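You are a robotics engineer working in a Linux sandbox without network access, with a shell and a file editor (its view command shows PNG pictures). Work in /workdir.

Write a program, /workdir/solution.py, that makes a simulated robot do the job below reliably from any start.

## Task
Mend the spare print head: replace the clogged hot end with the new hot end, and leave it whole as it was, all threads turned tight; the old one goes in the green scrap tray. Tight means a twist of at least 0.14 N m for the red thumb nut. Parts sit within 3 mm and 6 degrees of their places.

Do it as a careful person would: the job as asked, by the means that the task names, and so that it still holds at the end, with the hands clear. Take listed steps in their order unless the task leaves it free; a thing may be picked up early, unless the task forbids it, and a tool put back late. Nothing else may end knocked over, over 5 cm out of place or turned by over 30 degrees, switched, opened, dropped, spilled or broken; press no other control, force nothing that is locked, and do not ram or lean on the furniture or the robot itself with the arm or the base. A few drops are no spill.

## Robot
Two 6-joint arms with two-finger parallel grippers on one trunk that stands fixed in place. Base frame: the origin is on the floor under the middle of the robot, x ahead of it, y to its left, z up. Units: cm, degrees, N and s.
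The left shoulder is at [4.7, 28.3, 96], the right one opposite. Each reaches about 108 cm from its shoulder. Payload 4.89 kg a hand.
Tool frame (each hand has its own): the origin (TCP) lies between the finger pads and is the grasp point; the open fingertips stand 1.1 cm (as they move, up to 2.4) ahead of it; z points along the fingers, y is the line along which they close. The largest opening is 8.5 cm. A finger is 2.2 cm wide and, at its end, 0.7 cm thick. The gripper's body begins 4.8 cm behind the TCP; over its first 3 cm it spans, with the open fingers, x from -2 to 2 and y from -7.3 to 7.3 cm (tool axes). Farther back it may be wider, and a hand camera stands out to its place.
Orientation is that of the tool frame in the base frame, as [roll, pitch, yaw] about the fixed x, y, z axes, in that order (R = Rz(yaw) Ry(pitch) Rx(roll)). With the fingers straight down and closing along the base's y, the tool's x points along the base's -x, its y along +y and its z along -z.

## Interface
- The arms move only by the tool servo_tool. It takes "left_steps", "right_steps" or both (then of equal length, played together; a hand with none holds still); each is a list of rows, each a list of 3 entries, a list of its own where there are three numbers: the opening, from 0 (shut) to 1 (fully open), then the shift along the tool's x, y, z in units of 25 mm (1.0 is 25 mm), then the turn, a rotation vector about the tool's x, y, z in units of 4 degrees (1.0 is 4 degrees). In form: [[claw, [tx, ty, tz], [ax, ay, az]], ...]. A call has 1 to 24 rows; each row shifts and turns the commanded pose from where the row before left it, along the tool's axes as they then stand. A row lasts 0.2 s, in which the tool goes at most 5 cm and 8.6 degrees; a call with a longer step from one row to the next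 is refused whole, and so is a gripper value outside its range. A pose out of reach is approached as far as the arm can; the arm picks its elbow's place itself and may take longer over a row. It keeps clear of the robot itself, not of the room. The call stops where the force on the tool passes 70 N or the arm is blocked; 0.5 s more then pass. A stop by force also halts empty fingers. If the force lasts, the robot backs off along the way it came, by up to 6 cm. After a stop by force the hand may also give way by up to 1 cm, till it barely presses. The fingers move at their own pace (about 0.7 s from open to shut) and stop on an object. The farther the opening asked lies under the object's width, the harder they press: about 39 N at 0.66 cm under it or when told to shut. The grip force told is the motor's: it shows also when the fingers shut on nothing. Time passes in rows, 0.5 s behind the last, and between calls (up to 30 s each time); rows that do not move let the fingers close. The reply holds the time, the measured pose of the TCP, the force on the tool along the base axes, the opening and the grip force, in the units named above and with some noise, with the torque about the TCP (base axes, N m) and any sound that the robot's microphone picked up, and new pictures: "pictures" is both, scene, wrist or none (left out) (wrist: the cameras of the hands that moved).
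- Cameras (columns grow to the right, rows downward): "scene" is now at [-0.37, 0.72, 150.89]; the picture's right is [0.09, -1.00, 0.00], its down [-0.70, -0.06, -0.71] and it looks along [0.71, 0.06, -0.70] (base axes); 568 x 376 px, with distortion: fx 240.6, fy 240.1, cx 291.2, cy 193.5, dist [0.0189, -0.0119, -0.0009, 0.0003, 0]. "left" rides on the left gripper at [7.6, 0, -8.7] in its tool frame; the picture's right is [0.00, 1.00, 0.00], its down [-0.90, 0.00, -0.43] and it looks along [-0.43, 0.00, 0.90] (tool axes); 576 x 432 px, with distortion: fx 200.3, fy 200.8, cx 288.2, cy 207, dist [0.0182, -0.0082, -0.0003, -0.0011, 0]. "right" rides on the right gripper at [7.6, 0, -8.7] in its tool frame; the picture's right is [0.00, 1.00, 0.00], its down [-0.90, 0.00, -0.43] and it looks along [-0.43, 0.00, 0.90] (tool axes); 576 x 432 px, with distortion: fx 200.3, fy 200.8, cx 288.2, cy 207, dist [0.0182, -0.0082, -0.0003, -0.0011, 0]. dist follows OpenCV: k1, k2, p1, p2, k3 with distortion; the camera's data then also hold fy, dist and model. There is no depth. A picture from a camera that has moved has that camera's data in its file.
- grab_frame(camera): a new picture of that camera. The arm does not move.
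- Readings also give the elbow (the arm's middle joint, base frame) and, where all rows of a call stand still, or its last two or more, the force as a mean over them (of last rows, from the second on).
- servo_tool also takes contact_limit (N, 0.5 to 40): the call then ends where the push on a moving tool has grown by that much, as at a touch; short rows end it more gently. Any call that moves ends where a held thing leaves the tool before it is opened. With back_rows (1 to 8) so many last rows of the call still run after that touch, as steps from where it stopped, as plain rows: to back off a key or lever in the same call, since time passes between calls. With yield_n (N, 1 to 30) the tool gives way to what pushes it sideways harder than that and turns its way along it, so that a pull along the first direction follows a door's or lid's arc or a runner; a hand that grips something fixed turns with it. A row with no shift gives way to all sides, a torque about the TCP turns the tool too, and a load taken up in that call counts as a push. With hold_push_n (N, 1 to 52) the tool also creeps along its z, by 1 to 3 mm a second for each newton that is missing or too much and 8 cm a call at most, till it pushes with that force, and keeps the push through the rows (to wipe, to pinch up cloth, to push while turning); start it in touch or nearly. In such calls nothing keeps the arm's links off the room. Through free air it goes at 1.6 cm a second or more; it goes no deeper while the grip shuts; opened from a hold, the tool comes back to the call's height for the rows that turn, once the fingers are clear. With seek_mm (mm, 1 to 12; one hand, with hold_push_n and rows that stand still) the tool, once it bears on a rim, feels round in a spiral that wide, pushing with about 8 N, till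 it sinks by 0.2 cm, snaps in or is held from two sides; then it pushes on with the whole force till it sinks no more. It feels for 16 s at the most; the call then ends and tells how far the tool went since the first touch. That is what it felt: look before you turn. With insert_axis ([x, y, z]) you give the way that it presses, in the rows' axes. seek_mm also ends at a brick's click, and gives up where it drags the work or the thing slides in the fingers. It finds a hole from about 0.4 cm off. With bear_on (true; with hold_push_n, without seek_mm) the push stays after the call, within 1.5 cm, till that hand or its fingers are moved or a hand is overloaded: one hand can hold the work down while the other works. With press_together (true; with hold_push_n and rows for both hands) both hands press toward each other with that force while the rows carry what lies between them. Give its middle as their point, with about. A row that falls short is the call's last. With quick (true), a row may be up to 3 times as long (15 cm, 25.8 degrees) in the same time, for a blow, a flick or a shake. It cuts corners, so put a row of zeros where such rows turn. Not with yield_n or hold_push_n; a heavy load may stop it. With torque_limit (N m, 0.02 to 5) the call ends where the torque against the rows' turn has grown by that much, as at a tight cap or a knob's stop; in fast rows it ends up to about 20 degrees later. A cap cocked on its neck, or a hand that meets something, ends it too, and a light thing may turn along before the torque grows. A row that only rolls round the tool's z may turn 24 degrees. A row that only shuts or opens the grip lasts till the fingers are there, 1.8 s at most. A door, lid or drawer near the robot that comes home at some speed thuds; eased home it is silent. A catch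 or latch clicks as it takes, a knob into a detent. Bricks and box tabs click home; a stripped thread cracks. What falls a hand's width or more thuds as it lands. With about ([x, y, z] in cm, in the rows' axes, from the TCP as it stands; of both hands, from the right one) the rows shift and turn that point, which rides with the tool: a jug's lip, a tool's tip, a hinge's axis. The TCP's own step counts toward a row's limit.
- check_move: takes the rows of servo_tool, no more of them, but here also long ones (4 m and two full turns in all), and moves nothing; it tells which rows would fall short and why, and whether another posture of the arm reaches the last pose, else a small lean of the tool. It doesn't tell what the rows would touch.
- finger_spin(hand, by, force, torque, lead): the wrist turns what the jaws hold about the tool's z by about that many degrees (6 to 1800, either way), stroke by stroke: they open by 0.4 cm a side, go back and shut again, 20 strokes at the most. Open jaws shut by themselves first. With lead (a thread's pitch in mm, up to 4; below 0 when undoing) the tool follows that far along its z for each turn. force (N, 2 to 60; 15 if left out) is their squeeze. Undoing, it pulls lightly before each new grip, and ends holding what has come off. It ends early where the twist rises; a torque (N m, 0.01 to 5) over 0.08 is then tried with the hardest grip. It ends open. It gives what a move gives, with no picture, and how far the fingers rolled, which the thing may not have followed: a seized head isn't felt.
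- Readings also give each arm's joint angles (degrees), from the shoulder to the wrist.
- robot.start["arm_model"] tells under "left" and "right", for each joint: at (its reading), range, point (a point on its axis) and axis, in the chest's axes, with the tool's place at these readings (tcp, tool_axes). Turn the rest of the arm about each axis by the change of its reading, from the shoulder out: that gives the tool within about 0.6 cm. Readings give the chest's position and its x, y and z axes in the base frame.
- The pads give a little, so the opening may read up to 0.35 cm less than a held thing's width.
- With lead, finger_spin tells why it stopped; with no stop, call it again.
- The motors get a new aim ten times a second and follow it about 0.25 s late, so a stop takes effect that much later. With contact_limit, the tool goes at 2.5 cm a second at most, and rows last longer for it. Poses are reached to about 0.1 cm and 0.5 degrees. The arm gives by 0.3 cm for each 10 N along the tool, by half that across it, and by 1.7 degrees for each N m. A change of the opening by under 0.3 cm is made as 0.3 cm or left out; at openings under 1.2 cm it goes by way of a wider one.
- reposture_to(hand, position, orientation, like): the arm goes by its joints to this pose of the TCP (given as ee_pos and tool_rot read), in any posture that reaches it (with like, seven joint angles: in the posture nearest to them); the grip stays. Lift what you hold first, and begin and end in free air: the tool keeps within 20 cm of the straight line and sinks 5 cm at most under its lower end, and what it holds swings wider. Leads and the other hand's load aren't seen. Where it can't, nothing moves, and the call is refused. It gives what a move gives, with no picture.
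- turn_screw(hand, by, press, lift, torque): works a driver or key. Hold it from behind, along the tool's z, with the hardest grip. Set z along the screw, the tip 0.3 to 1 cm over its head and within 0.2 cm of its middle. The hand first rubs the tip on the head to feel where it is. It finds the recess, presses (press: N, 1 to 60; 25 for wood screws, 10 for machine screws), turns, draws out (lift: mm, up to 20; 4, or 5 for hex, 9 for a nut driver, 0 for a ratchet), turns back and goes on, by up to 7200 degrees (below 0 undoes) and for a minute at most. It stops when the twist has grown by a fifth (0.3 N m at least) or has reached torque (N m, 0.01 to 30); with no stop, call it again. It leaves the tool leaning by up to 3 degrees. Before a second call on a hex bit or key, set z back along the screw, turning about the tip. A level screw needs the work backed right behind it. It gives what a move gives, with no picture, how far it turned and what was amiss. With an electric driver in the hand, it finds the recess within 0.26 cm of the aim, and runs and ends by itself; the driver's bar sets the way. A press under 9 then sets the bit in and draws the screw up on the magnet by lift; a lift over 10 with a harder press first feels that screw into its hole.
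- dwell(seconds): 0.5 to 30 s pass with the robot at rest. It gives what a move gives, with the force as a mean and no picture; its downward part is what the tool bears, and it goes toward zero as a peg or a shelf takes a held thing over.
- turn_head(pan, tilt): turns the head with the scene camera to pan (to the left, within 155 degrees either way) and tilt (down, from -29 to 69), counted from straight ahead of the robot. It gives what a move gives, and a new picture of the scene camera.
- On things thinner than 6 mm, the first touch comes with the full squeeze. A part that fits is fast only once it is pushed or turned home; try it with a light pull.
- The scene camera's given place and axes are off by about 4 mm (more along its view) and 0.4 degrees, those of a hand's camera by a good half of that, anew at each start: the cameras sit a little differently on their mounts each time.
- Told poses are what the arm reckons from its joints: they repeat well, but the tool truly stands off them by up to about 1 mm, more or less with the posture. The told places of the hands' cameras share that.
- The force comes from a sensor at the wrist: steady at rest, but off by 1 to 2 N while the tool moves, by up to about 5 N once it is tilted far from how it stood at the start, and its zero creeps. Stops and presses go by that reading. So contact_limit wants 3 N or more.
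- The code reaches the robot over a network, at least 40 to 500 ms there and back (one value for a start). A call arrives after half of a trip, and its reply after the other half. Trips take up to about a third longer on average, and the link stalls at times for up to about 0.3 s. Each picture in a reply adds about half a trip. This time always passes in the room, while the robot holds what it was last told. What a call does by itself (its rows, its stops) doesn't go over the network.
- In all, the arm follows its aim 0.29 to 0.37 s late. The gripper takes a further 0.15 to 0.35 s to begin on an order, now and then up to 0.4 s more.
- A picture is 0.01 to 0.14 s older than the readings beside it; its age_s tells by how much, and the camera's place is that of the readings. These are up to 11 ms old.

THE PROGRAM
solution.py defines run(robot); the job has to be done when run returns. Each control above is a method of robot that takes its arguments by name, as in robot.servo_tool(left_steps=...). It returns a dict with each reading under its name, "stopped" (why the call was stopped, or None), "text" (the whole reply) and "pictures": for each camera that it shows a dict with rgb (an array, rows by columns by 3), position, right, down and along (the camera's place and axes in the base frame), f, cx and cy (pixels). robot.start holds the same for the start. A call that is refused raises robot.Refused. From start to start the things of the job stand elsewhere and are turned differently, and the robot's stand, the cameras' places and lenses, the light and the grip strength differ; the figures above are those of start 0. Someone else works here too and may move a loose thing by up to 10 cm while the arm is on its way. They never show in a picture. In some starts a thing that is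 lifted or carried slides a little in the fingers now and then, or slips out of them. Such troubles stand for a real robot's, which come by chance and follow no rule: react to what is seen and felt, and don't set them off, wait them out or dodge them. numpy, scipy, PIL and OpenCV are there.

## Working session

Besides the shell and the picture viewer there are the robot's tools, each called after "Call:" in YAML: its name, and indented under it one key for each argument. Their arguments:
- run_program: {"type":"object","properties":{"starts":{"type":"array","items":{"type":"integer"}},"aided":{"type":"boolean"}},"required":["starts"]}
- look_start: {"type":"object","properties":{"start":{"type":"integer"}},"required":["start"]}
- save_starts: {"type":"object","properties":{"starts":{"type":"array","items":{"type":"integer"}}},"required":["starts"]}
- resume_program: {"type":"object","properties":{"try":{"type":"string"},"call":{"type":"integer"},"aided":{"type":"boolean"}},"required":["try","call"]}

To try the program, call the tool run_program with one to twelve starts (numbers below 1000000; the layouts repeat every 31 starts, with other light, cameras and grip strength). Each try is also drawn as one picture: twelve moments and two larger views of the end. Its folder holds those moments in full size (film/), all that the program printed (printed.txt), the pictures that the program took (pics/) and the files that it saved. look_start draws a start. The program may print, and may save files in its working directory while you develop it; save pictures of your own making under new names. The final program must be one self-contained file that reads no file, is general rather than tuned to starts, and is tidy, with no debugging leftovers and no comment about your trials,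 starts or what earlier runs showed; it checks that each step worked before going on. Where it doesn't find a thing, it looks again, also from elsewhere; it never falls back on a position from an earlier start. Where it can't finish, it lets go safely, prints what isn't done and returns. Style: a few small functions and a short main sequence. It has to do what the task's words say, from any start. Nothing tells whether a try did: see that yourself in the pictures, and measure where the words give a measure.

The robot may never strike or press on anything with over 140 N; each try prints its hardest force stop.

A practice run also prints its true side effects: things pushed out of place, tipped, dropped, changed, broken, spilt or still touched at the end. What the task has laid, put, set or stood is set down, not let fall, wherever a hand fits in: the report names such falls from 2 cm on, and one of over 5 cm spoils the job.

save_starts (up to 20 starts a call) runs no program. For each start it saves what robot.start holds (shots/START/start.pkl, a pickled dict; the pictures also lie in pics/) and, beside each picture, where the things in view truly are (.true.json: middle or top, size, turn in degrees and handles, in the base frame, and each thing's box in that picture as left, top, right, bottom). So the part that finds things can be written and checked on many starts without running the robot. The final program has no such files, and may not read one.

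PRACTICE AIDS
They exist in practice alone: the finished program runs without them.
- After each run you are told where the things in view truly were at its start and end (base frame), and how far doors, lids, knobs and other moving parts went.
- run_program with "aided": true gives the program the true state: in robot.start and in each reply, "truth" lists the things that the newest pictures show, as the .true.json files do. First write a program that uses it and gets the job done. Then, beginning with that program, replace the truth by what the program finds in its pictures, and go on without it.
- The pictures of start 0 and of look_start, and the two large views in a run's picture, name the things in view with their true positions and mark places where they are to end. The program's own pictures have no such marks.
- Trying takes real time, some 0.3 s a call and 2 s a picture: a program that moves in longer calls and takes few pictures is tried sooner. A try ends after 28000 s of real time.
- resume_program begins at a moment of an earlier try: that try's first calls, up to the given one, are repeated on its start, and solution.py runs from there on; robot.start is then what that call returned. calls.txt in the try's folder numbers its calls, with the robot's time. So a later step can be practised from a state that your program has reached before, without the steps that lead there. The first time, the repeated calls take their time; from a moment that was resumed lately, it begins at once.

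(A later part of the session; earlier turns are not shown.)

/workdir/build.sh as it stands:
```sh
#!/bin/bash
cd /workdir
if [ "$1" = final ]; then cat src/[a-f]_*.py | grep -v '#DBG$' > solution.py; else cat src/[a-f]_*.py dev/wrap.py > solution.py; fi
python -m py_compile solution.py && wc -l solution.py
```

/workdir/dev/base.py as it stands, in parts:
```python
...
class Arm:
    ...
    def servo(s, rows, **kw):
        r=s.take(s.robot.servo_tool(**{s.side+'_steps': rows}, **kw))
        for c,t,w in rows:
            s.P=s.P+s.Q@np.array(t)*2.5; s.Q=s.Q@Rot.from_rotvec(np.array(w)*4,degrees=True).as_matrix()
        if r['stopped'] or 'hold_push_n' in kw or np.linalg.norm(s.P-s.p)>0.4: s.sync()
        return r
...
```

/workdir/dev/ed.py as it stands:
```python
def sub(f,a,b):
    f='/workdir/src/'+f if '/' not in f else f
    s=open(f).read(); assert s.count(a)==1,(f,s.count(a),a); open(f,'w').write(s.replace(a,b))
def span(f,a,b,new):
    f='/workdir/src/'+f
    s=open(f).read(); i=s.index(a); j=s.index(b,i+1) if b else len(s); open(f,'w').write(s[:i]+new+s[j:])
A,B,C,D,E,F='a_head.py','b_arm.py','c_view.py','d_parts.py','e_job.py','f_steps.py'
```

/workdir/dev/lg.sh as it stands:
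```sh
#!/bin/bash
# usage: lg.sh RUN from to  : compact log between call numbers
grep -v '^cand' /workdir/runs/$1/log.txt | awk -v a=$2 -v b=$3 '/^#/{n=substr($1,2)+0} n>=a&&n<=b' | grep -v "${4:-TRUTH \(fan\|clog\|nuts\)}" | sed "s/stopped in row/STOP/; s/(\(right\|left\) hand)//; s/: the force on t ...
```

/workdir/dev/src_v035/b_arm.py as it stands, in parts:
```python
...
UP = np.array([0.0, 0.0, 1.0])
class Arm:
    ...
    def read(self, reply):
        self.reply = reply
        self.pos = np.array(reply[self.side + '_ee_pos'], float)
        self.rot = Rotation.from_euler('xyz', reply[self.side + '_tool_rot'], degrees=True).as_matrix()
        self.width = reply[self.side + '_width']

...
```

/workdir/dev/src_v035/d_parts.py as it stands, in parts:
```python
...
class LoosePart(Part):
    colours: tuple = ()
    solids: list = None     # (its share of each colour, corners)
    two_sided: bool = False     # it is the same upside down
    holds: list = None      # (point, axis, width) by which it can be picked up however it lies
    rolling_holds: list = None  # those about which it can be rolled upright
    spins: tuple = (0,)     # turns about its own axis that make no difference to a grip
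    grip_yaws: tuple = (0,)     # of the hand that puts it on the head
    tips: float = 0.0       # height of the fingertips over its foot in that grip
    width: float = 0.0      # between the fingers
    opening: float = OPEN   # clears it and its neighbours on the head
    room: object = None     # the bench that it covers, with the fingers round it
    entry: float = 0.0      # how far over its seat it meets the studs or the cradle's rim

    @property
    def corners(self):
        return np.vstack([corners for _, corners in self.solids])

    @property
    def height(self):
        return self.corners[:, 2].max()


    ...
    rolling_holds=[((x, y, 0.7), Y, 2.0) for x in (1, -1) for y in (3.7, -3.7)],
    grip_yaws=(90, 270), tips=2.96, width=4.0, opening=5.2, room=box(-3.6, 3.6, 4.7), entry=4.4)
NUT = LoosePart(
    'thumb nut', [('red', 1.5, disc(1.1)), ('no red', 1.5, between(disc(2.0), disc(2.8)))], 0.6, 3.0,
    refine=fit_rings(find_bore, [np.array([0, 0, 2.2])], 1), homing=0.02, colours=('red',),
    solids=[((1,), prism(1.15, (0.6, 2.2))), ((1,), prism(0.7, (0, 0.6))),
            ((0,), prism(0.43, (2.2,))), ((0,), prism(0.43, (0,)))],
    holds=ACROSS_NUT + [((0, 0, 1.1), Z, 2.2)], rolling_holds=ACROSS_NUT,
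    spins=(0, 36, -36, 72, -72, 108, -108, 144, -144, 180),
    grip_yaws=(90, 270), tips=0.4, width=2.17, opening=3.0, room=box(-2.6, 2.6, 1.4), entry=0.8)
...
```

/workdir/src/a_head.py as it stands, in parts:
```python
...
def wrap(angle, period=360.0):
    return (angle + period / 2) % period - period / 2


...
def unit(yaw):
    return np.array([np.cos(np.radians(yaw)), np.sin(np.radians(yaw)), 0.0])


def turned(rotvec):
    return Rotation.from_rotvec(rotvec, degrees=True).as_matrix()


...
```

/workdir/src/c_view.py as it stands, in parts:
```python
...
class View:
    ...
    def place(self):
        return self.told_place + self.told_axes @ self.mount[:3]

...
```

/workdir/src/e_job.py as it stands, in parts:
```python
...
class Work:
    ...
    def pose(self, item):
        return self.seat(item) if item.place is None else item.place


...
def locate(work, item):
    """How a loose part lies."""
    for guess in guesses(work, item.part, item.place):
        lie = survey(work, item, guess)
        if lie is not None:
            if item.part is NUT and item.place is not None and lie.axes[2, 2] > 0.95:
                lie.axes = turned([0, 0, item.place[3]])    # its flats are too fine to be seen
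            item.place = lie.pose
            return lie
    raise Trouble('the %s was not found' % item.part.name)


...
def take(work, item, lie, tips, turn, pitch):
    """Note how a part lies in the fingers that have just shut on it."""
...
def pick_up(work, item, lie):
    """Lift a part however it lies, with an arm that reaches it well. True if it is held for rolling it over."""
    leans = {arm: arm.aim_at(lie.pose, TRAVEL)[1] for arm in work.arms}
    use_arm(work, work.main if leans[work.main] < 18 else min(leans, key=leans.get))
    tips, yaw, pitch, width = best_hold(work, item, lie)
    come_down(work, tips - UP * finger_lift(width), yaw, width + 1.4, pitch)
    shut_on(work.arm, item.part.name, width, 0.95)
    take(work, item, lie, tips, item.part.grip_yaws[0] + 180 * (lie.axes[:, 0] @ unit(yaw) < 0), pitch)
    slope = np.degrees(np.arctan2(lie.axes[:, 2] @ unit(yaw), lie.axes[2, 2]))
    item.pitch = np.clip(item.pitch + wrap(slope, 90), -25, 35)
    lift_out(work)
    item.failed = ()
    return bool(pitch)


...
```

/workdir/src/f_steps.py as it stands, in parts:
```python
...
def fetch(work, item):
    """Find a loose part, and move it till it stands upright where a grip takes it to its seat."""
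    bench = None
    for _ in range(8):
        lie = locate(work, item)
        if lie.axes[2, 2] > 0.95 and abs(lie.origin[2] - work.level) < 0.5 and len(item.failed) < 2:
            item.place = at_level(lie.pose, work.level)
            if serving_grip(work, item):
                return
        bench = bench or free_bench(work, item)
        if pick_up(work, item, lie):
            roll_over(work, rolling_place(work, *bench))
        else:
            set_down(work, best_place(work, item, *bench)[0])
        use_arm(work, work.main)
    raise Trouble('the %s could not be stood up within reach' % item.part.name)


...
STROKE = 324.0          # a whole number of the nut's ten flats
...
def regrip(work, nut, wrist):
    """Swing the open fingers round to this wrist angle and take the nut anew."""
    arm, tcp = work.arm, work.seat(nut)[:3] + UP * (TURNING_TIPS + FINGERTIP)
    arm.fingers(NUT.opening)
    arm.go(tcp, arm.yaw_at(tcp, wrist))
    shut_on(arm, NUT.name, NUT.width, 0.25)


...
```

```bash
cd /workdir && n=$(grep -n 'TROUBLE a thumb' runs/037_start15/log.txt | cut -d: -f1); sed -n "$((n-190)),$((n-92))p" runs/037_start15/log.txt | grep '^\(seat\|seek\|height\|TROU\|follow\|grip\|inspect\|STEP\|#.*torque\|   TRUTH spare\)' | sed "s/'hold_push_n'/P/; s/'torque_limit'/T/; s/stopped in row/STOP/; s/ \[[^]]*\] j6/ j6/" | cut -c1-140 | tail -22;  sed -n "$((n-190)),$((n+50))p" runs/037_start15/log.txt | grep 'TRUTH nuts' | sed 's/.*\[//' | cut -c1-45 | uniq | tr '\n' ' ' | sed 's/[(),]//g' | cut -c1-1500; dev/lg.sh 037_start15 515 527 | grep -v drift | cut -c1-150
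```

```text
height thumb nut -0.59
STEP put_on thumb nut
inspect print head [ 71.47   0.85  80.03 -19.49] [0.99, 0.98, 0.99, 0.99]
grip thumb nut (90, 0)
grip_error thumb nut [0.01 0.05 0.  ] [0.58]
grip_error thumb nut [-0.   -0.05  0.  ] [0.64]
follow [ 0.02 -0.03  0.    0.09] [0.98, 0.99, 0.99, 0.39]
seat thumb nut [-0.02 -0.07 -0.11]
inspect print head [ 71.51   0.82  80.03 -19.04] [0.99, 0.99, 0.99, 0.99]
height thumb nut -0.13
#452 t954.0 r n14 {T: 0.08} [70.43, -2.62, 88.46] j6 162.1 w 2.19 F [3.5, 1.6, 2.4] Mz 0.03  aim [-0.07  0.03 -0.03]
   TRUTH spare print head ((69.9, 1.3, 83.0), -19.0, 0) -> ((70.0, 1.2, 83.0), -19.0, 0)
   TRUTH spare print head ((70.0, 1.2, 83.0), -19.0, 0) -> ((70.0, 1.3, 83.0), -19.0, 0)
#456 t966.4 r n14 {T: 0.08} [70.3, -2.68, 88.41] j6 162.0 w 2.19 F [-0.5, -2.4, 2.4] Mz 0.03  aim [0.04 0.08 0.  ]
   TRUTH spare print head ((70.0, 1.3, 83.0), -19.0, 0) -> ((69.9, 1.2, 83.0), -19.0, 0)
   TRUTH spare print head ((69.9, 1.2, 83.0), -19.0, 0) -> ((69.9, 1.3, 83.0), -19.0, 0)
#460 t975.9 r n14 {T: 0.08} [70.32, -2.65, 88.41] j6 19.1 w 2.16 F [0.0, -0.2, -1.2] Mz 0.03 STOP 10 (right hand): the torque grew by the am
   TRUTH spare print head ((69.9, 1.3, 83.0), -19.0, 0) -> ((70.0, 1.3, 83.0), -19.0, 0)
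#464 t986.1 r n16 {P: 15.0, T: 0.1} [70.34, -2.56, 88.47] j6 -20.2 w 2.16 F [-3.1, -1.8, 15.8] Mz 0.02  aim [-0.03  0.    0.01]
   TRUTH spare print head ((70.0, 1.3, 83.0), -19.0, 0) -> ((69.9, 1.3, 83.0), -20.0, 0)
74.8 -10.3 81.1 70.0 0 72.6 4.2  74.8 -10.3 88.4 70.0 0 72.6 4.2  70.3 -2.6 88.5 -132.0 1 72.6 4.2 70.3 -2.6 88.4 -132.0 1 72.6 4.2 70.3 -2.6 87.5 -132.0 1 72.6 4.2 70.3 -2.7 86.2 -133.0 0 72.6 4.1 70.3 -2.7 86.2 -133.0 0 72.6 4.2 70.4 -2.7 86.1 -97.0 0 72.7 4.1  70.4 -2.7 86.1 -98.0 0 72.7 4.1  70.3 -2.7 86.0 -62.0 0 72.7 4.1  70.3 -2.7 86.0 117.0 0 72.7 4.1  70.3 -2.7 86.0 119.0 0 72.7 4.1  70.3 -2.6 86.0 119.0 0 72.7 4.2  70.3 -2.6 86.0 -27.0 0 72.7 4.2  70.2 -2.7 86.0 -27.0 0 72.7 4.1  70.2 -2.7 85.9 -173.0 0 72.7 4.1 70.2 -2.7 85.9 -174.0 0 72.6 4.1 70.2 -2.7 85.9 41.0 0 72.6 4.1 8 70.1 -2.7 85.9 41.0 0 72.6 4.0 8 70.1 -2.7 85.9 -104.0 0 72.6 4.1 70.1 -2.7 85.9 -104.0 0 72.6 4.0 70.2 -2.6 85.8 112.0 0 72.7 4.2  70.2 -2.6 85.8 112.0 0 72.7 4.1  70.2 -2.7 85.8 112.0 0 72.7 4.1  70.2 -2.7 85.8 -32.0 0 72.7 4.1  70.2 -2.7 85.8 -32.0 0 72.7 4.0  70.0 -2.7 85.8 -32.0 0 72.7 3.9  70.0 -2.7 85.8 -32.0 0 72.7 4.0  70.2 -2.6 85.8 -176.0 0 72.7 4.2 70.2 -2.6 85.8 -177.0 0 72.8 4.1 70.2 -2.6 85.7 39.0 0 72.8 4.1 8 70.2 -2.6 85.7 -126.0 0 72.8 4.1 70.2 -2.6 85.7 -125.0 0 72.8 4.1 70.2 -2.6 85.7 -130.0 0 72.8 4.1 70.2 -2.6 85.7 -144.0 0 72.8 4.1 
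#515 t1091.9 r n14 {'torque_limit': 0.08} [70.16, -2.6, 88.47] [179.9, 0.1, -161.8] j6 3.1 w 2.13 F [1.4, 0.2, -0.4] Mz -0.04 STOP 8 : the torque grew
#516 t1093.4 r n1  [70.17, -2.6, 88.47] [179.9, 0.1, -161.4] j6 2.7 w 3.03 F [0.1, 0.7, 0.0] Mz 0.0  aim [-0.01  0.    0.  ]
   TRUTH spare print head ((69.9, 1.3, 83.0), -21.0, 0) -> ((70.0, 1.3, 83.0), -21.0, 0)
#517 t1096.0 r n9  [70.18, -2.48, 88.56] [179.8, 0.0, 4.0] j6 -162.5 w 3.03 F [-0.1, 0.3, -0.2] Mz 0.0  aim [-0.01 -0.07 -0.03]
#518 t1097.4 r n1  [70.2, -2.53, 88.55] [179.8, 0.0, 3.9] j6 -162.5 w 2.19 F [-0.7, -0.4, 1.2] Mz 0.03  aim [-0.02  0.01 -0.01]
   TRUTH spare print head ((70.0, 1.3, 83.0), -21.0, 0) -> ((70.0, 1.4, 83.0), -21.0, 0)
   TRUTH new hot end ((72.1, 0.5, 83.0), -21.0, 0) -> ((72.1, 0.6, 83.0), -21.0, 0)
#519 t1098.6 r n16 {'hold_push_n': 15.0, 'torque_limit': 0.1} [70.2, -2.52, 88.55] [179.8, 0.0, -1.0] j6 -157.6 w 2.19 F [0.1, 0.0, 1.4] Mz -0.1 STOP 
#520 t1100.4 r n1  [70.2, -2.53, 88.55] [179.8, 0.0, -0.7] j6 -157.9 w 2.19 F [0.3, 0.4, -0.3] Mz -0.03  aim [0.   0.01 0.  ]
#521 t1103.2 r n1  [70.2, -2.53, 88.6] [179.8, 0.0, -0.7] j6 -157.9 w 3.0 F [-0.1, 0.4, -0.2] Mz 0.0  aim [ 0.    0.   -0.05]
#522 t1104.2 r n1  [70.19, -2.51, 88.59] [180.0, 0.0, 3.6] j6 -162.2 w 3.0 F [-0.4, 0.4, -0.2] Mz 0.01  aim [-0.02 -0.04 -0.06]
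#523 t1105.8 r n1  [70.18, -2.55, 88.59] [179.8, 0.1, 3.6] j6 -162.3 w 2.19 F [-0.4, 0.8, 0.1] Mz 0.03  aim [ 0.    0.02 -0.03]
   TRUTH spare print head ((70.0, 1.4, 83.0), -21.0, 0) -> ((69.9, 1.3, 83.0), -21.0, 0)
   TRUTH new hot end ((72.1, 0.6, 83.0), -21.0, 0) -> ((72.1, 0.5, 83.0), -21.0, 0)
#524 t1108.4 r n16 {'hold_push_n': 15.0, 'torque_limit': 0.26} [70.18, -2.54, 88.58] [180.0, -0.1, -10.0] j6 -148.6 w 2.19 F [0.2, -0.3, 0.7] Mz -0.15
   TRUTH spare print head ((69.9, 1.3, 83.0), -21.0, 0) -> ((70.0, 1.3, 83.0), -21.0, 0)
#525 t1109.4 r n1  [70.18, -2.54, 88.58] [180.0, -0.1, -9.8] j6 -148.8 w 2.19 F [-0.8, -0.7, 0.7] Mz -0.07  aim [0. 0. 0.]
#526 t1110.8 r n1  [70.18, -2.54, 88.58] [180.0, -0.1, -9.8] j6 -148.9 w 3.0 F [0.4, -0.1, -0.4] Mz 0.0  aim [0. 0. 0.]
   TRUTH new hot end ((72.1, 0.5, 83.0), -21.0, 0) -> ((72.1, 0.6, 83.0), -21.0, 0)
#527 t1112.1 r n2  [70.18, -2.55, 90.68] [180.0, -0.1, -9.8] j6 -148.9 w 3.0 F [-0.5, 0.7, -0.1] Mz -0.01  aim [ 0.    0.01 -0.05]
```

```bash
cd /workdir && python - <<'EOF'
exec(open('/workdir/dev/ed.py').read())
sub(E,"""            if item.part is NUT and item.place is not None and lie.axes[2, 2] > 0.95:
                lie.axes = turned([0, 0, item.place[3]])    # its flats are too fine to be seen
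""","""            if item.place is not None:      # of the turns that look alike, take the one that it had
                change = item.place[3] - lie.pose[3]
                lie.axes = lie.axes @ turned(UP * (change - wrap(change, item.part.alike)))
""")
sub(D,"    spins: tuple = (0,)     # turns about its own axis that make no difference to a grip\n",
"    alike: float = 360.0    # it looks the same after this turn about its own axis,\n    spins: tuple = (0,)     # and after these it can be gripped in the same way\n")
sub(D,"    spins=(0, 36,","    alike=1.0, spins=(0, 36,")
sub(D,"    grip_yaws=(90, 270), tips=2.96","    alike=180.0, grip_yaws=(90, 270), tips=2.96")
sub(E,"    take(work, item, lie, tips, item.part.grip_yaws[0] + 180 * (lie.axes[:, 0] @ unit(yaw) < 0), pitch)\n",
"""    turn = yaw - lie.pose[3]
    take(work, item, lie, tips, turn - wrap(turn - item.part.grip_yaws[0], 180), pitch)
""")
sub(F,"        for _ in range(8):\n            regrip(work, nut, -STROKE / 2)\n            if 'torque'","        for _ in range(16):\n            regrip(work, nut, -STROKE / 2)\n            if 'torque'")
EOF
./build.sh
cat > dev/verdict.py <<'EOF'
import sys,re,glob,os,json
import numpy as np
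for d in sys.argv[1:]:
    print(d, os.listdir(d)); break
EOF
python dev/verdict.py runs/037_start9; cat runs/037_start9/printed.txt
```

```text
1417 solution.py
runs/037_start9 ['log.txt', 'film', 'calls.txt', 'solution.py', 'printed.txt', 'pics', 'film.png']
put on: the new hot end has slid in the fingers
calls 477 time 1028.8 cpu 26
```

Call:
run_program:
  starts: [24,25,26,27,28,29,30,2,4,16,21,12]
  aided: true

```text
start 24: the program ran to its end; ended at 907 s after 421 calls; force stops 0; side effects: none; picture: runs/038_start24/film.png
truly, at the start (base frame, cm): spare print head middle [76.5, -0.8, 83.0], turned -23.0 degrees; new hot end middle [79.9, -18.0, 81.1], turned 151.0 degrees; fan shroud middle [78.1, -1.5, 83.6], turned -23.0 degrees; red thumb nut middle [76.7, -4.8, 85.7], turned -23.0 degrees; red thumb nut middle [79.5, 1.9, 85.7], turned -23.0 degrees; clogged hot end middle [78.6, -1.7, 83.0], turned -23.0 degrees; green scrap tray top [61.5, 11.3, 80.4], turned -45.0 degrees; cross screwdriver middle [62.9, 46.0, 92.5], turned 39.0 degrees; green scrap tray middle [61.5, 11.3, 81.1], turned -45.0 degrees; red spare gear middle [70.7, 26.2, 80.7], turned -5.0 degrees; blue spare gear middle [77.1, 24.7, 80.7], turned -25.0 degrees; yellow spare gear middle [77.8, 18.4, 80.7], turned -45.0 degrees; yellow filament offcut middle [77.9, 29.9, 80.1], turned -37.0 degrees
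truly, at the end (base frame, cm): spare print head middle [76.5, -0.4, 83.0], turned -19.0 degrees; new hot end middle [78.5, -1.1, 83.0], turned -19.0 degrees; fan shroud middle [78.0, -0.9, 83.6], turned -19.0 degrees; red thumb nut middle [76.9, -4.3, 85.7], turned -154.0 degrees; red thumb nut middle [79.2, 2.5, 85.7], turned -154.0 degrees; clogged hot end middle [62.0, 10.9, 81.5], turned -45.0 degrees; green scrap tray top [61.5, 11.3, 80.4], turned -45.0 degrees; cross screwdriver middle [62.9, 46.0, 92.5], turned 39.0 degrees; wiping cloth middle [45.5, 62.2, 91.3], its own corners [[28.5, 62.5, 91.3], [44.6, 45.6, 91.4], [61.7, 61.8, 91.3], [45.6, 78.6, 91.3]], 100% lying open
truly, parts that move: dryer heat dial turns from 0 (shut) to 240 (open) degrees: 0 at the start, 0 to 0 on the way, 0 at the end; dryer start button slides from 0 (shut) to 2 (open) mm: -0 at the start, -0 to -0 on the way, -0 at the end
calls 421 time 906.9 cpu 25

start 25: the program ran to its end; ended at 1067 s after 492 calls; force stops 0; side effects: none; picture: runs/038_start25/film.png
truly, at the start (base frame, cm): spare print head middle [82.5, -10.3, 83.0], turned -57.0 degrees; new hot end middle [71.4, -16.5, 81.1], turned 10.0 degrees; fan shroud middle [83.4, -11.6, 83.6], turned -57.0 degrees; red thumb nut middle [80.4, -13.6, 85.7], turned -57.0 degrees; red thumb nut middle [86.5, -9.7, 85.7], turned -57.0 degrees; clogged hot end middle [83.8, -12.1, 83.0], turned -57.0 degrees; green scrap tray top [65.1, 0.7, 80.4], turned -45.0 degrees; cross screwdriver middle [66.5, 35.4, 92.5], turned 39.0 degrees; red spare gear middle [74.2, 15.6, 80.7], turned -5.0 degrees; green scrap tray middle [65.1, 0.7, 81.1], turned -45.0 degrees; blue spare gear middle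 [80.6, 14.1, 80.7], turned -25.0 degrees; wiping cloth middle [49.1, 51.6, 91.3], its own corners [[32.0, 51.9, 91.3], [48.1, 35.0, 91.4], [65.2, 51.2, 91.3], [49.1, 68.0, 91.3]], 100% lying open; yellow filament offcut middle [81.4, 19.2, 80.1], turned -37.0 degrees; yellow spare gear middle [81.3, 7.8, 80.7], turned -45.0 degrees; dryer heat dial middle [92.4, 11.0, 84.2], turned to 0.0 degrees (shut 0.0, open 240.0)
truly, at the end (base frame, cm): spare print head middle [82.8, -10.6, 83.0], turned -56.0 degrees; new hot end middle [84.0, -12.5, 83.0], turned -56.0 degrees; fan shroud middle [83.8, -12.0, 83.6], turned -56.0 degrees; red thumb nut middle [80.7, -13.9, 85.7], turned 157.0 degrees; red thumb nut middle [86.7, -9.9, 85.7], turned 154.0 degrees; clogged hot end middle [65.5, 0.2, 81.5], turned -45.0 degrees; green scrap tray top [65.1, 0.7, 80.4], turned -45.0 degrees; wiping cloth middle [49.1, 51.6, 91.3], its own corners [[32.0, 51.9, 91.3], [48.1, 35.0, 91.4], [65.2, 51.2, 91.3], [49.1, 68.0, 91.3]], 100% lying open; cross screwdriver middle [66.5, 35.4, 92.5], turned 39.0 degrees; top drawer middle [54.9, 54.9, 77.9], slid to 0.0 (shut 0.0, open 44.5)
truly, parts that move: dryer heat dial turns from 0 (shut) to 240 (open) degrees: 0 at the start, 0 to 0 on the way, 0 at the end; top drawer slides from 0 (shut) to 445 (open) mm: 0 at the start, 0 to 0 on the way, 0 at the end; dryer start button slides from 0 (shut) to 2 (open) mm: -0 at the start, -0 to -0 on the way, -0 at the end
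fetch: the new hot end slipped out of the fingers
put on: the fan shroud has slid in the fingers
calls 492 time 1067.2 cpu 31

start 26: the program ran to its end; ended at 978 s after 489 calls; force stops 0; side effects: none; picture: runs/038_start26/film.png
truly, at the start (base frame, cm): spare print head middle [69.3, -2.0, 83.0], turned -43.0 degrees; new hot end middle [72.5, 12.5, 81.1], turned -72.0 degrees; fan shroud middle [70.6, -3.1, 83.6], turned -43.0 degrees; red thumb nut middle [68.1, -5.7, 85.7], turned -43.0 degrees; red thumb nut middle [73.0, -0.4, 85.7], turned -43.0 degrees; clogged hot end middle [71.0, -3.5, 83.0], turned -43.0 degrees; green scrap tray top [58.0, 14.8, 80.4], turned -45.0 degrees; green scrap tray middle [58.0, 14.8, 81.1], turned -45.0 degrees; cross screwdriver middle [59.4, 49.5, 92.5], turned 39.0 degrees; red spare gear middle [67.2, 29.7, 80.7], turned -5.0 degrees; yellow spare gear middle [74.2, 21.9, 80.7], turned -45.0 degrees; blue spare gear middle [73.5, 28.3, 80.7], turned -25.0 degrees; yellow filament offcut middle [74.4, 33.4, 80.1], turned -37.0 degrees
truly, at the end (base frame, cm): spare print head middle [69.1, -2.3, 83.0], turned -42.0 degrees; new hot end middle [70.8, -3.8, 83.0], turned -42.0 degrees; fan shroud middle [70.3, -3.5, 83.6], turned -42.0 degrees; red thumb nut middle [67.9, -6.1, 85.7], turned -86.0 degrees; red thumb nut middle [72.7, -0.8, 85.7], turned 175.0 degrees; clogged hot end middle [58.6, 14.5, 81.5], turned -45.0 degrees; green scrap tray top [58.0, 14.8, 80.4], turned -45.0 degrees; cross screwdriver middle [59.4, 49.5, 92.5], turned 39.0 degrees; wiping cloth middle [42.0, 65.8, 91.3], its own corners [[24.9, 66.0, 91.3], [41.0, 49.2, 91.4], [58.2, 65.4, 91.3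], [42.0, 82.2, 91.3]], 100% lying open; red spare gear middle [67.2, 29.7, 80.7], turned -5.0 degrees; green scrap tray middle [58.0, 14.8, 81.1], turned -45.0 degrees
truly, parts that move: dryer heat dial turns from 0 (shut) to 240 (open) degrees: 0 at the start, 0 to 0 on the way, 0 at the end; dryer start button slides from 0 (shut) to 2 (open) mm: -0 at the start, -0 to -0 on the way, -0 at the end
put on: the thumb nut slipped out of the fingers
put on: the thumb nut slipped out of the fingers
calls 489 time 978.0 cpu 31

start 27: the program ran to its end; ended at 1224 s after 639 calls; force stops 0; side effects: none; picture: runs/038_start27/film.png
truly, at the start (base frame, cm): spare print head middle [81.5, 14.3, 83.0], turned -27.0 degrees; new hot end middle [96.3, 5.7, 81.1], turned 105.0 degrees; fan shroud middle [82.9, 13.6, 83.6], turned -27.0 degrees; red thumb nut middle [81.3, 10.4, 85.7], turned -27.0 degrees; red thumb nut middle [84.6, 16.8, 85.7], turned -27.0 degrees; clogged hot end middle [83.5, 13.3, 83.0], turned -27.0 degrees; green scrap tray top [68.6, 25.5, 80.4], turned -45.0 degrees; cross screwdriver middle [70.0, 60.1, 92.5], turned 39.0 degrees; red spare gear middle [77.8, 40.3, 80.7], turned -5.0 degrees; green scrap tray middle [68.6, 25.5, 81.1], turned -45.0 degrees; blue spare gear middle [84.1, 38.9, 80.7], turned -25.0 degrees; yellow filament offcut middle [85.0, 44.0, 80.1], turned -37.0 degrees; yellow spare gear middle [84.9, 32.5, 80.7], turned -45.0 degrees; dryer heat dial middle [95.9, 35.8, 84.2], turned to 0.0 degrees (shut 0.0, open 240.0); wiping cloth middle [52.6, 76.4, 91.3], its own corners [[35.5, 76.6, 91.3], [51.6, 59.8, 91.4], [68.8, 76.0, 91.3], [52.7, 92.8, 91.3]], 100% lying open; printed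 case lid middle [93.0, 26.5, 80.8], turned -41.0 degrees
truly, at the end (base frame, cm): spare print head middle [81.1, 13.8, 83.0], turned -34.0 degrees; new hot end middle [83.0, 12.6, 83.0], turned -33.0 degrees; fan shroud middle [82.4, 12.8, 83.6], turned -34.0 degrees; red thumb nut middle [80.5, 9.9, 85.7], turned -153.0 degrees; red thumb nut middle [84.5, 15.8, 85.7], turned -168.0 degrees; clogged hot end middle [69.1, 25.1, 81.5], turned -45.0 degrees; green scrap tray top [68.6, 25.5, 80.4], turned -45.0 degrees; cross screwdriver middle [70.0, 60.1, 92.5], turned 39.0 degrees; green scrap tray middle [68.6, 25.5, 81.1], turned -45.0 degrees
truly, parts that move: dryer heat dial turns from 0 (shut) to 240 (open) degrees: 0 at the start, 0 to 0 on the way, 0 at the end; dryer start button slides from 0 (shut) to 2 (open) mm: -0 at the start, -0 to -0 on the way, -0 at the end
fetch: the new hot end slipped out of the fingers
put on: the new hot end has slid in the fingers
put on: the new hot end has slid in the fingers
put on: the thumb nut slipped out of the fingers
calls 639 time 1224.2 cpu 42

start 28: the program ran to its end; ended at 1043 s after 486 calls; force stops 0; side effects: none; picture: runs/038_start28/film.png
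truly, at the start (base frame, cm): spare print head middle [73.2, -2.8, 83.0], turned -42.0 degrees; new hot end middle [97.3, -18.8, 81.1], turned -142.0 degrees; fan shroud middle [74.4, -3.9, 83.6], turned -42.0 degrees; red thumb nut middle [72.0, -6.6, 85.7], turned -42.0 degrees; red thumb nut middle [76.8, -1.3, 85.7], turned -42.0 degrees; green scrap tray top [61.5, 11.3, 80.4], turned -45.0 degrees; cross screwdriver middle [62.9, 46.0, 92.5], turned 39.0 degrees; green scrap tray middle [61.5, 11.3, 81.1], turned -45.0 degrees; red spare gear middle [70.7, 26.2, 80.7], turned -5.0 degrees; blue spare gear middle [77.1, 24.7, 80.7], turned -25.0 degrees; yellow spare gear middle [77.8, 18.4, 80.7], turned -45.0 degrees
truly, at the end (base frame, cm): spare print head middle [73.2, -3.3, 83.0], turned -37.0 degrees; new hot end middle [75.0, -4.6, 83.0], turned -37.0 degrees; fan shroud middle [74.5, -4.3, 83.6], turned -37.0 degrees; red thumb nut middle [72.4, -7.2, 85.7], turned -171.0 degrees; red thumb nut middle [76.7, -1.4, 85.7], turned -174.0 degrees; clogged hot end middle [62.0, 11.0, 81.5], turned -45.0 degrees; green scrap tray top [61.5, 11.3, 80.4], turned -45.0 degrees; cross screwdriver middle [62.9, 46.0, 92.5], turned 39.0 degrees; wiping cloth middle [45.5, 62.2, 91.3], its own corners [[28.5, 62.5, 91.3], [44.6, 45.6, 91.4], [61.7, 61.8, 91.3], [45.6, 78.6, 91.3]], 100% lying open
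truly, parts that move: dryer heat dial turns from 0 (shut) to 240 (open) degrees: 0 at the start, 0 to 0 on the way, 0 at the end; dryer start button slides from 0 (shut) to 2 (open) mm: -0 at the start, -0 to -0 on the way, -0 at the end
put on: the new hot end has slid in the fingers
put on: the new hot end has slid in the fingers
calls 486 time 1042.8 cpu 30

start 29: the program ran to its end; ended at 873 s after 430 calls; force stops 0; side effects: none; picture: runs/038_start29/film.png
truly, at the start (base frame, cm): spare print head middle [86.7, -9.3, 83.0], turned -20.0 degrees; new hot end middle [93.0, -28.1, 81.1], turned -178.0 degrees; fan shroud middle [88.3, -9.9, 83.6], turned -20.0 degrees; red thumb nut middle [87.1, -13.3, 85.7], turned -20.0 degrees; red thumb nut middle [89.5, -6.5, 85.7], turned -20.0 degrees; green scrap tray top [68.6, 4.2, 80.4], turned -45.0 degrees; green scrap tray middle [68.6, 4.2, 81.1], turned -45.0 degrees; cross screwdriver middle [70.0, 38.9, 92.5], turned 39.0 degrees; red spare gear middle [77.8, 19.1, 80.7], turned -5.0 degrees; blue spare gear middle [84.1, 17.7, 80.7], turned -25.0 degrees; yellow spare gear middle [84.9, 11.3, 80.7], turned -45.0 degrees
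truly, at the end (base frame, cm): spare print head middle [84.4, -9.9, 83.0], turned -21.0 degrees; new hot end middle [86.5, -10.7, 83.0], turned -21.0 degrees; fan shroud middle [86.0, -10.4, 83.6], turned -20.0 degrees; red thumb nut middle [84.7, -13.9, 85.7], turned -165.0 degrees; red thumb nut middle [87.3, -7.2, 85.7], turned -170.0 degrees; clogged hot end middle [68.9, 3.9, 81.5], turned -45.0 degrees; green scrap tray top [68.6, 4.2, 80.4], turned -45.0 degrees; wiping cloth middle [52.6, 55.2, 91.3], its own corners [[35.5, 55.4, 91.3], [51.6, 38.6, 91.4], [68.8, 54.8, 91.3], [52.7, 71.6, 91.3]], 100% lying open; cross screwdriver middle [70.0, 38.9, 92.5], turned 39.0 degrees
truly, parts that move: dryer start button slides from 0 (shut) to 2 (open) mm: -0 at the start, -0 to -0 on the way, -0 at the end; dryer heat dial turns from 0 (shut) to 240 (open) degrees: 0 at the start, 0 to 0 on the way, 0 at the end
calls 430 time 872.7 cpu 26

start 30: the program ran to its end; ended at 595 s after 300 calls; force stops 0; side effects: none; picture: runs/038_start30/film.png
truly, at the start (base frame, cm): spare print head middle [84.3, 10.6, 83.0], turned -43.0 degrees; new hot end middle [84.9, -3.3, 81.1], turned 158.0 degrees; fan shroud middle [85.5, 9.5, 83.6], turned -43.0 degrees; red thumb nut middle [83.1, 6.9, 85.7], turned -43.0 degrees; red thumb nut middle [88.0, 12.1, 85.7], turned -43.0 degrees; clogged hot end middle [86.0, 9.1, 83.0], turned -43.0 degrees; green scrap tray top [68.6, 18.4, 80.4], turned -45.0 degrees; cross screwdriver middle [70.0, 53.0, 92.5], turned 39.0 degrees; red spare gear middle [77.8, 33.2, 80.7], turned -5.0 degrees; green scrap tray middle [68.6, 18.4, 81.1], turned -45.0 degrees; blue spare gear middle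 [84.1, 31.8, 80.7], turned -25.0 degrees; yellow filament offcut middle [85.0, 36.9, 80.1], turned -37.0 degrees; yellow spare gear middle [84.9, 25.5, 80.7], turned -45.0 degrees; wiping cloth middle [52.6, 69.3, 91.3], its own corners [[35.5, 69.5, 91.3], [51.6, 52.7, 91.4], [68.8, 68.9, 91.3], [52.7, 85.7, 91.3]], 100% lying open; dryer heat dial middle [95.9, 28.7, 84.2], turned to 0.0 degrees (shut 0.0, open 240.0); printed case lid middle [93.0, 19.4, 80.8], turned -41.0 degrees
truly, at the end (base frame, cm): spare print head middle [84.5, 10.5, 83.0], turned -38.0 degrees; new hot end middle [76.4, 25.9, 81.1], turned 137.0 degrees; fan shroud middle [78.5, 1.9, 82.0], turned 138.0 degrees; red thumb nut middle [85.9, -3.8, 81.1], turned -75.0 degrees; red thumb nut middle [72.6, 7.3, 81.1], turned -79.0 degrees; clogged hot end middle [86.2, 9.2, 83.0], turned -38.0 degrees; green scrap tray top [68.6, 18.4, 80.4], turned -45.0 degrees; cross screwdriver middle [70.0, 53.0, 92.5], turned 39.0 degrees; wiping cloth middle [52.6, 69.3, 91.3], its own corners [[35.5, 69.5, 91.3], [51.6, 52.7, 91.4], [68.8, 68.9, 91.3], [52.7, 85.7, 91.3]], 100% lying open
truly, parts that move: dryer heat dial turns from 0 (shut) to 240 (open) degrees: 0 at the start, 0 to 0 on the way, 0 at the end; dryer start button slides from 0 (shut) to 2 (open) mm: -0 at the start, -0 to -0 on the way, -0 at the end
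take off: the fan shroud slipped out of the fingers
take off: the fan shroud found nothing to stand on
take off: the left arm was stopped: stopped in row 3 (left hand): the arm was blocked (forearm on something outside); the commanded pose is now the measured one
take off: there is no free place for the fan shroud
take off: there is no free place for the fan shroud
take off: there is no free place for the fan shroud
take off: there is no free place for the fan shroud
take off: there is no free place for the fan shroud
withdraw: there is no free place for the fan shroud
withdraw: there is no free place for the fan shroud
Not done: take off fan shroud
Not done: scrap clogged hot end
Not done: put on new hot end
Not done: put on fan shroud
Not done: put on thumb nut
Not done: put on thumb nut
calls 300 time 594.7 cpu 20

start 2: the program ran to its end; ended at 887 s after 437 calls; force stops 0; side effects: none; picture: runs/038_start2/film.png
truly, at the start (base frame, cm): spare print head middle [81.2, 6.0, 83.0], turned -43.0 degrees; new hot end middle [79.8, -8.0, 81.1], turned -108.0 degrees; fan shroud middle [82.4, 4.9, 83.6], turned -43.0 degrees; red thumb nut middle [80.0, 2.2, 85.7], turned -43.0 degrees; red thumb nut middle [84.9, 7.5, 85.7], turned -43.0 degrees; clogged hot end middle [82.9, 4.5, 83.0], turned -43.0 degrees; green scrap tray top [61.5, 18.4, 80.4], turned -45.0 degrees; cross screwdriver middle [62.9, 53.0, 92.5], turned 39.0 degrees; red spare gear middle [70.7, 33.2, 80.7], turned -5.0 degrees; green scrap tray middle [61.5, 18.4, 81.1], turned -45.0 degrees; blue spare gear middle [77.1, 31.8, 80.7], turned -25.0 degrees; yellow spare gear middle [77.8, 25.5, 80.7], turned -45.0 degrees; dryer heat dial middle [88.8, 28.7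, 84.2], turned to 0.0 degrees (shut 0.0, open 240.0); printed case lid middle [85.9, 19.4, 80.8], turned -41.0 degrees; wiping cloth middle [45.5, 69.3, 91.3], its own corners [[28.5, 69.5, 91.3], [44.6, 52.7, 91.4], [61.7, 68.9, 91.3], [45.6, 85.7, 91.3]], 100% lying open; dryer start button middle [93.9, 24.6, 84.5], slid to -0.0 (shut 0.0, open 0.2)
truly, at the end (base frame, cm): spare print head middle [81.2, 5.9, 83.0], turned -34.0 degrees; new hot end middle [83.1, 4.6, 83.0], turned -34.0 degrees; fan shroud middle [82.6, 5.0, 83.6], turned -35.0 degrees; red thumb nut middle [80.5, 2.0, 85.7], turned -171.0 degrees; red thumb nut middle [84.6, 7.9, 85.7], turned -175.0 degrees; clogged hot end middle [61.9, 18.2, 81.5], turned -45.0 degrees; green scrap tray top [61.5, 18.4, 80.4], turned -45.0 degrees; cross screwdriver middle [62.9, 53.0, 92.5], turned 39.0 degrees; wiping cloth middle [45.5, 69.3, 91.3], its own corners [[28.5, 69.5, 91.3], [44.6, 52.7, 91.4], [61.7, 68.9, 91.3], [45.6, 85.7, 91.3]], 100% lying open; green scrap tray middle [61.5, 18.4, 81.1], turned -45.0 degrees; red spare gear middle [70.7, 33.2, 80.7], turned -5.0 degrees
truly, parts that move: dryer heat dial turns from 0 (shut) to 240 (open) degrees: 0 at the start, 0 to 0 on the way, 0 at the end; dryer start button slides from 0 (shut) to 2 (open) mm: -0 at the start, -0 to -0 on the way, -0 at the end
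calls 437 time 887.1 cpu 27

start 4: the program ran to its end; ended at 1071 s after 471 calls; force stops 0; side effects: none; picture: runs/038_start4/film.png
truly, at the start (base frame, cm): spare print head middle [81.5, 10.6, 83.0], turned 20.0 degrees; new hot end middle [74.0, 0.9, 81.1], turned -46.0 degrees; fan shroud middle [83.1, 11.1, 83.6], turned 20.0 degrees; red thumb nut middle [84.3, 7.7, 85.7], turned 20.0 degrees; red thumb nut middle [81.9, 14.5, 85.7], turned 20.0 degrees; clogged hot end middle [83.6, 11.3, 83.0], turned 20.0 degrees; green scrap tray top [65.1, 21.9, 80.4], turned -45.0 degrees; green scrap tray middle [65.1, 21.9, 81.1], turned -45.0 degrees; cross screwdriver middle [66.5, 56.6, 92.5], turned 39.0 degrees; red spare gear middle [74.2, 36.8, 80.7], turned -5.0 degrees; yellow spare gear middle [81.3, 29.0, 80.7], turned -45.0 degrees; blue spare gear middle [80.6, 35.4, 80.7], turned -25.0 degrees; printed case lid middle [89.4, 23.0, 80.8], turned -41.0 degrees
truly, at the end (base frame, cm): spare print head middle [80.6, 10.9, 83.0], turned 33.0 degrees; new hot end middle [82.5, 12.1, 83.0], turned 32.0 degrees; fan shroud middle [82.0, 11.8, 83.6], turned 32.0 degrees; red thumb nut middle [83.9, 8.8, 85.7], turned -102.0 degrees; red thumb nut middle [80.0, 14.8, 85.7], turned -98.0 degrees; clogged hot end middle [65.4, 21.7, 81.5], turned -45.0 degrees; green scrap tray top [65.1, 21.9, 80.4], turned -45.0 degrees; cross screwdriver middle [66.5, 56.6, 92.5], turned 39.0 degrees; green scrap tray middle [65.1, 21.9, 81.1], turned -45.0 degrees; wiping cloth middle [49.1, 72.8, 91.3], its own corners [[32.0, 73.1, 91.3], [48.1, 56.3, 91.4], [65.2, 72.4, 91.3], [49.1, 89.2, 91.3]], 100% lying open
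truly, parts that move: dryer start button slides from 0 (shut) to 2 (open) mm: -0 at the start, -0 to -0 on the way, -0 at the end; dryer heat dial turns from 0 (shut) to 240 (open) degrees: 0 at the start, 0 to 0 on the way, 0 at the end
put on: the new hot end has slid in the fingers
calls 471 time 1070.5 cpu 29

start 16: the program ran to its end; ended at 981 s after 483 calls; force stops 0; side effects: none; picture: runs/038_start16/film.png
truly, at the start (base frame, cm): spare print head middle [76.3, 3.4, 83.0], turned -38.0 degrees; new hot end middle [66.6, -5.2, 81.1], turned 137.0 degrees; fan shroud middle [77.6, 2.4, 83.6], turned -38.0 degrees; red thumb nut middle [75.3, -0.5, 85.7], turned -38.0 degrees; red thumb nut middle [79.8, 5.2, 85.7], turned -38.0 degrees; clogged hot end middle [78.0, 2.0, 83.0], turned -38.0 degrees; green scrap tray top [61.5, 11.3, 80.4], turned -45.0 degrees; cross screwdriver middle [62.9, 46.0, 92.5], turned 39.0 degrees; red spare gear middle [70.7, 26.2, 80.7], turned -5.0 degrees; green scrap tray middle [61.5, 11.3, 81.1], turned -45.0 degrees; blue spare gear middle [77.1, 24.8, 80.7], turned -25.0 degrees; yellow filament offcut middle [77.9, 29.9, 80.1], turned -37.0 degrees; yellow spare gear middle [77.8, 18.4, 80.7], turned -45.0 degrees; wiping cloth middle [45.5, 62.3, 91.3], its own corners [[28.4, 62.5, 91.3], [44.6, 45.7, 91.4], [61.7, 61.9, 91.3], [45.5, 78.6, 91.3]], 100% lying open; dryer heat dial middle [88.8, 21.7, 84.2], turned to 0.0 degrees (shut 0.0, open 240.0); printed case lid middle [85.9, 12.4, 80.8], turned -41.0 degrees
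truly, at the end (base frame, cm): spare print head middle [76.4, 3.4, 83.0], turned -36.0 degrees; new hot end middle [78.2, 2.2, 83.0], turned -36.0 degrees; fan shroud middle [77.7, 2.5, 83.6], turned -36.0 degrees; red thumb nut middle [75.6, -0.5, 85.7], turned -169.0 degrees; red thumb nut middle [79.8, 5.4, 85.7], turned -167.0 degrees; clogged hot end middle [61.7, 10.8, 81.5], turned -45.0 degrees; green scrap tray top [61.5, 11.3, 80.4], turned -45.0 degrees; cross screwdriver middle [62.9, 46.0, 92.5], turned 39.0 degrees; wiping cloth middle [45.5, 62.3, 91.3], its own corners [[28.4, 62.5, 91.3], [44.6, 45.7, 91.4], [61.7, 61.9, 91.3], [45.5, 78.6, 91.3]], 100% lying open
truly, parts that move: dryer heat dial turns from 0 (shut) to 240 (open) degrees: 0 at the start, 0 to 0 on the way, 0 at the end; dryer start button slides from 0 (shut) to 2 (open) mm: -0 at the start, -0 to -0 on the way, -0 at the end
put on: the new hot end has slid in the fingers
put on: the new hot end slipped out of the fingers
put on: the fan shroud slipped out of the fingers
calls 483 time 980.9 cpu 31

start 21: the program ran to its end; ended at 883 s after 426 calls; force stops 0; side effects: none; picture: runs/038_start21/film.png
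truly, at the start (base frame, cm): spare print head middle [81.1, -19.3, 83.0], turned -7.0 degrees; new hot end middle [79.0, -1.5, 81.1], turned 124.0 degrees; fan shroud middle [82.8, -19.5, 83.6], turned -7.0 degrees; red thumb nut middle [82.3, -23.1, 85.7], turned -7.0 degrees; red thumb nut middle [83.2, -15.9, 85.7], turned -7.0 degrees; clogged hot end middle [83.3, -19.6, 83.0], turned -7.0 degrees; green scrap tray top [61.5, 4.2, 80.4], turned -45.0 degrees; cross screwdriver middle [62.9, 38.9, 92.5], turned 39.0 degrees; green scrap tray middle [61.5, 4.2, 81.1], turned -45.0 degrees; red spare gear middle [70.7, 19.1, 80.7], turned -5.0 degrees; blue spare gear middle [77.1, 17.7, 80.7], turned -25.0 degrees; yellow spare gear middle [77.8, 11.3, 80.7], turned -45.0 degrees; yellow filament offcut middle [77.9, 22.8, 80.1], turned -37.0 degrees; wiping cloth middle [45.5, 55.2, 91.3], its own corners [[28.5, 55.4, 91.3], [44.6, 38.6, 91.4], [61.7, 54.8, 91.3], [45.6, 71.6, 91.3]], 100% lying open
truly, at the end (base frame, cm): spare print head middle [80.9, -19.7, 83.0], turned -12.0 degrees; new hot end middle [83.1, -20.2, 83.0], turned -12.0 degrees; fan shroud middle [82.5, -20.1, 83.6], turned -13.0 degrees; red thumb nut middle [81.8, -23.6, 85.7], turned -147.0 degrees; red thumb nut middle [83.3, -16.6, 85.7], turned -148.0 degrees; clogged hot end middle [61.9, 3.7, 81.5], turned -45.0 degrees; green scrap tray top [61.5, 4.2, 80.4], turned -45.0 degrees; cross screwdriver middle [62.9, 38.9, 92.5], turned 39.0 degrees; wiping cloth middle [45.5, 55.2, 91.3], its own corners [[28.5, 55.4, 91.3], [44.6, 38.6, 91.4], [61.7, 54.8, 91.3], [45.6, 71.6, 91.3]], 100% lying open; top drawer middle [51.3, 58.4, 77.9], slid to 0.0 (shut 0.0, open 44.5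)
truly, parts that move: top drawer slides from 0 (shut) to 445 (open) mm: 0 at the start, 0 to 0 on the way, 0 at the end; dryer start button slides from 0 (shut) to 2 (open) mm: -0 at the start, -0 to -0 on the way, -0 at the end; dryer heat dial turns from 0 (shut) to 240 (open) degrees: 0 at the start, 0 to 0 on the way, 0 at the end
calls 426 time 882.5 cpu 26

start 12: the program ran to its end; ended at 993 s after 444 calls; force stops 0; side effects: none; picture: runs/038_start12/film.png
truly, at the start (base frame, cm): spare print head middle [82.1, -5.6, 83.0], turned -27.0 degrees; new hot end middle [97.2, -9.6, 81.1], turned -47.0 degrees; fan shroud middle [83.6, -6.3, 83.6], turned -27.0 degrees; red thumb nut middle [82.0, -9.5, 85.7], turned -27.0 degrees; red thumb nut middle [85.3, -3.1, 85.7], turned -27.0 degrees; clogged hot end middle [84.1, -6.6, 83.0], turned -27.0 degrees; green scrap tray top [72.1, 7.8, 80.4], turned -45.0 degrees; cross screwdriver middle [73.5, 42.4, 92.5], turned 39.0 degrees; green scrap tray middle [72.1, 7.8, 81.1], turned -45.0 degrees
truly, at the end (base frame, cm): spare print head middle [82.3, -5.6, 83.0], turned -25.0 degrees; new hot end middle [84.3, -6.5, 83.0], turned -25.0 degrees; fan shroud middle [83.8, -6.2, 83.6], turned -25.0 degrees; red thumb nut middle [82.3, -9.5, 85.7], turned -151.0 degrees; red thumb nut middle [85.3, -3.0, 85.7], turned -157.0 degrees; clogged hot end middle [72.6, 7.5, 81.5], turned -45.0 degrees; green scrap tray top [72.1, 7.8, 80.4], turned -45.0 degrees; wiping cloth middle [56.1, 58.7, 91.3], its own corners [[39.1, 58.9, 91.3], [55.2, 42.1, 91.4], [72.3, 58.3, 91.3], [56.2, 75.1, 91.3]], 100% lying open; cross screwdriver middle [73.5, 42.4, 92.5], turned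 39.0 degrees
truly, parts that move: dryer heat dial turns from 0 (shut) to 240 (open) degrees: 0 at the start, 0 to 0 on the way, 0 at the end; dryer start button slides from 0 (shut) to 2 (open) mm: -0 at the start, -0 to -0 on the way, -0 at the end
calls 444 time 993.3 cpu 27
```

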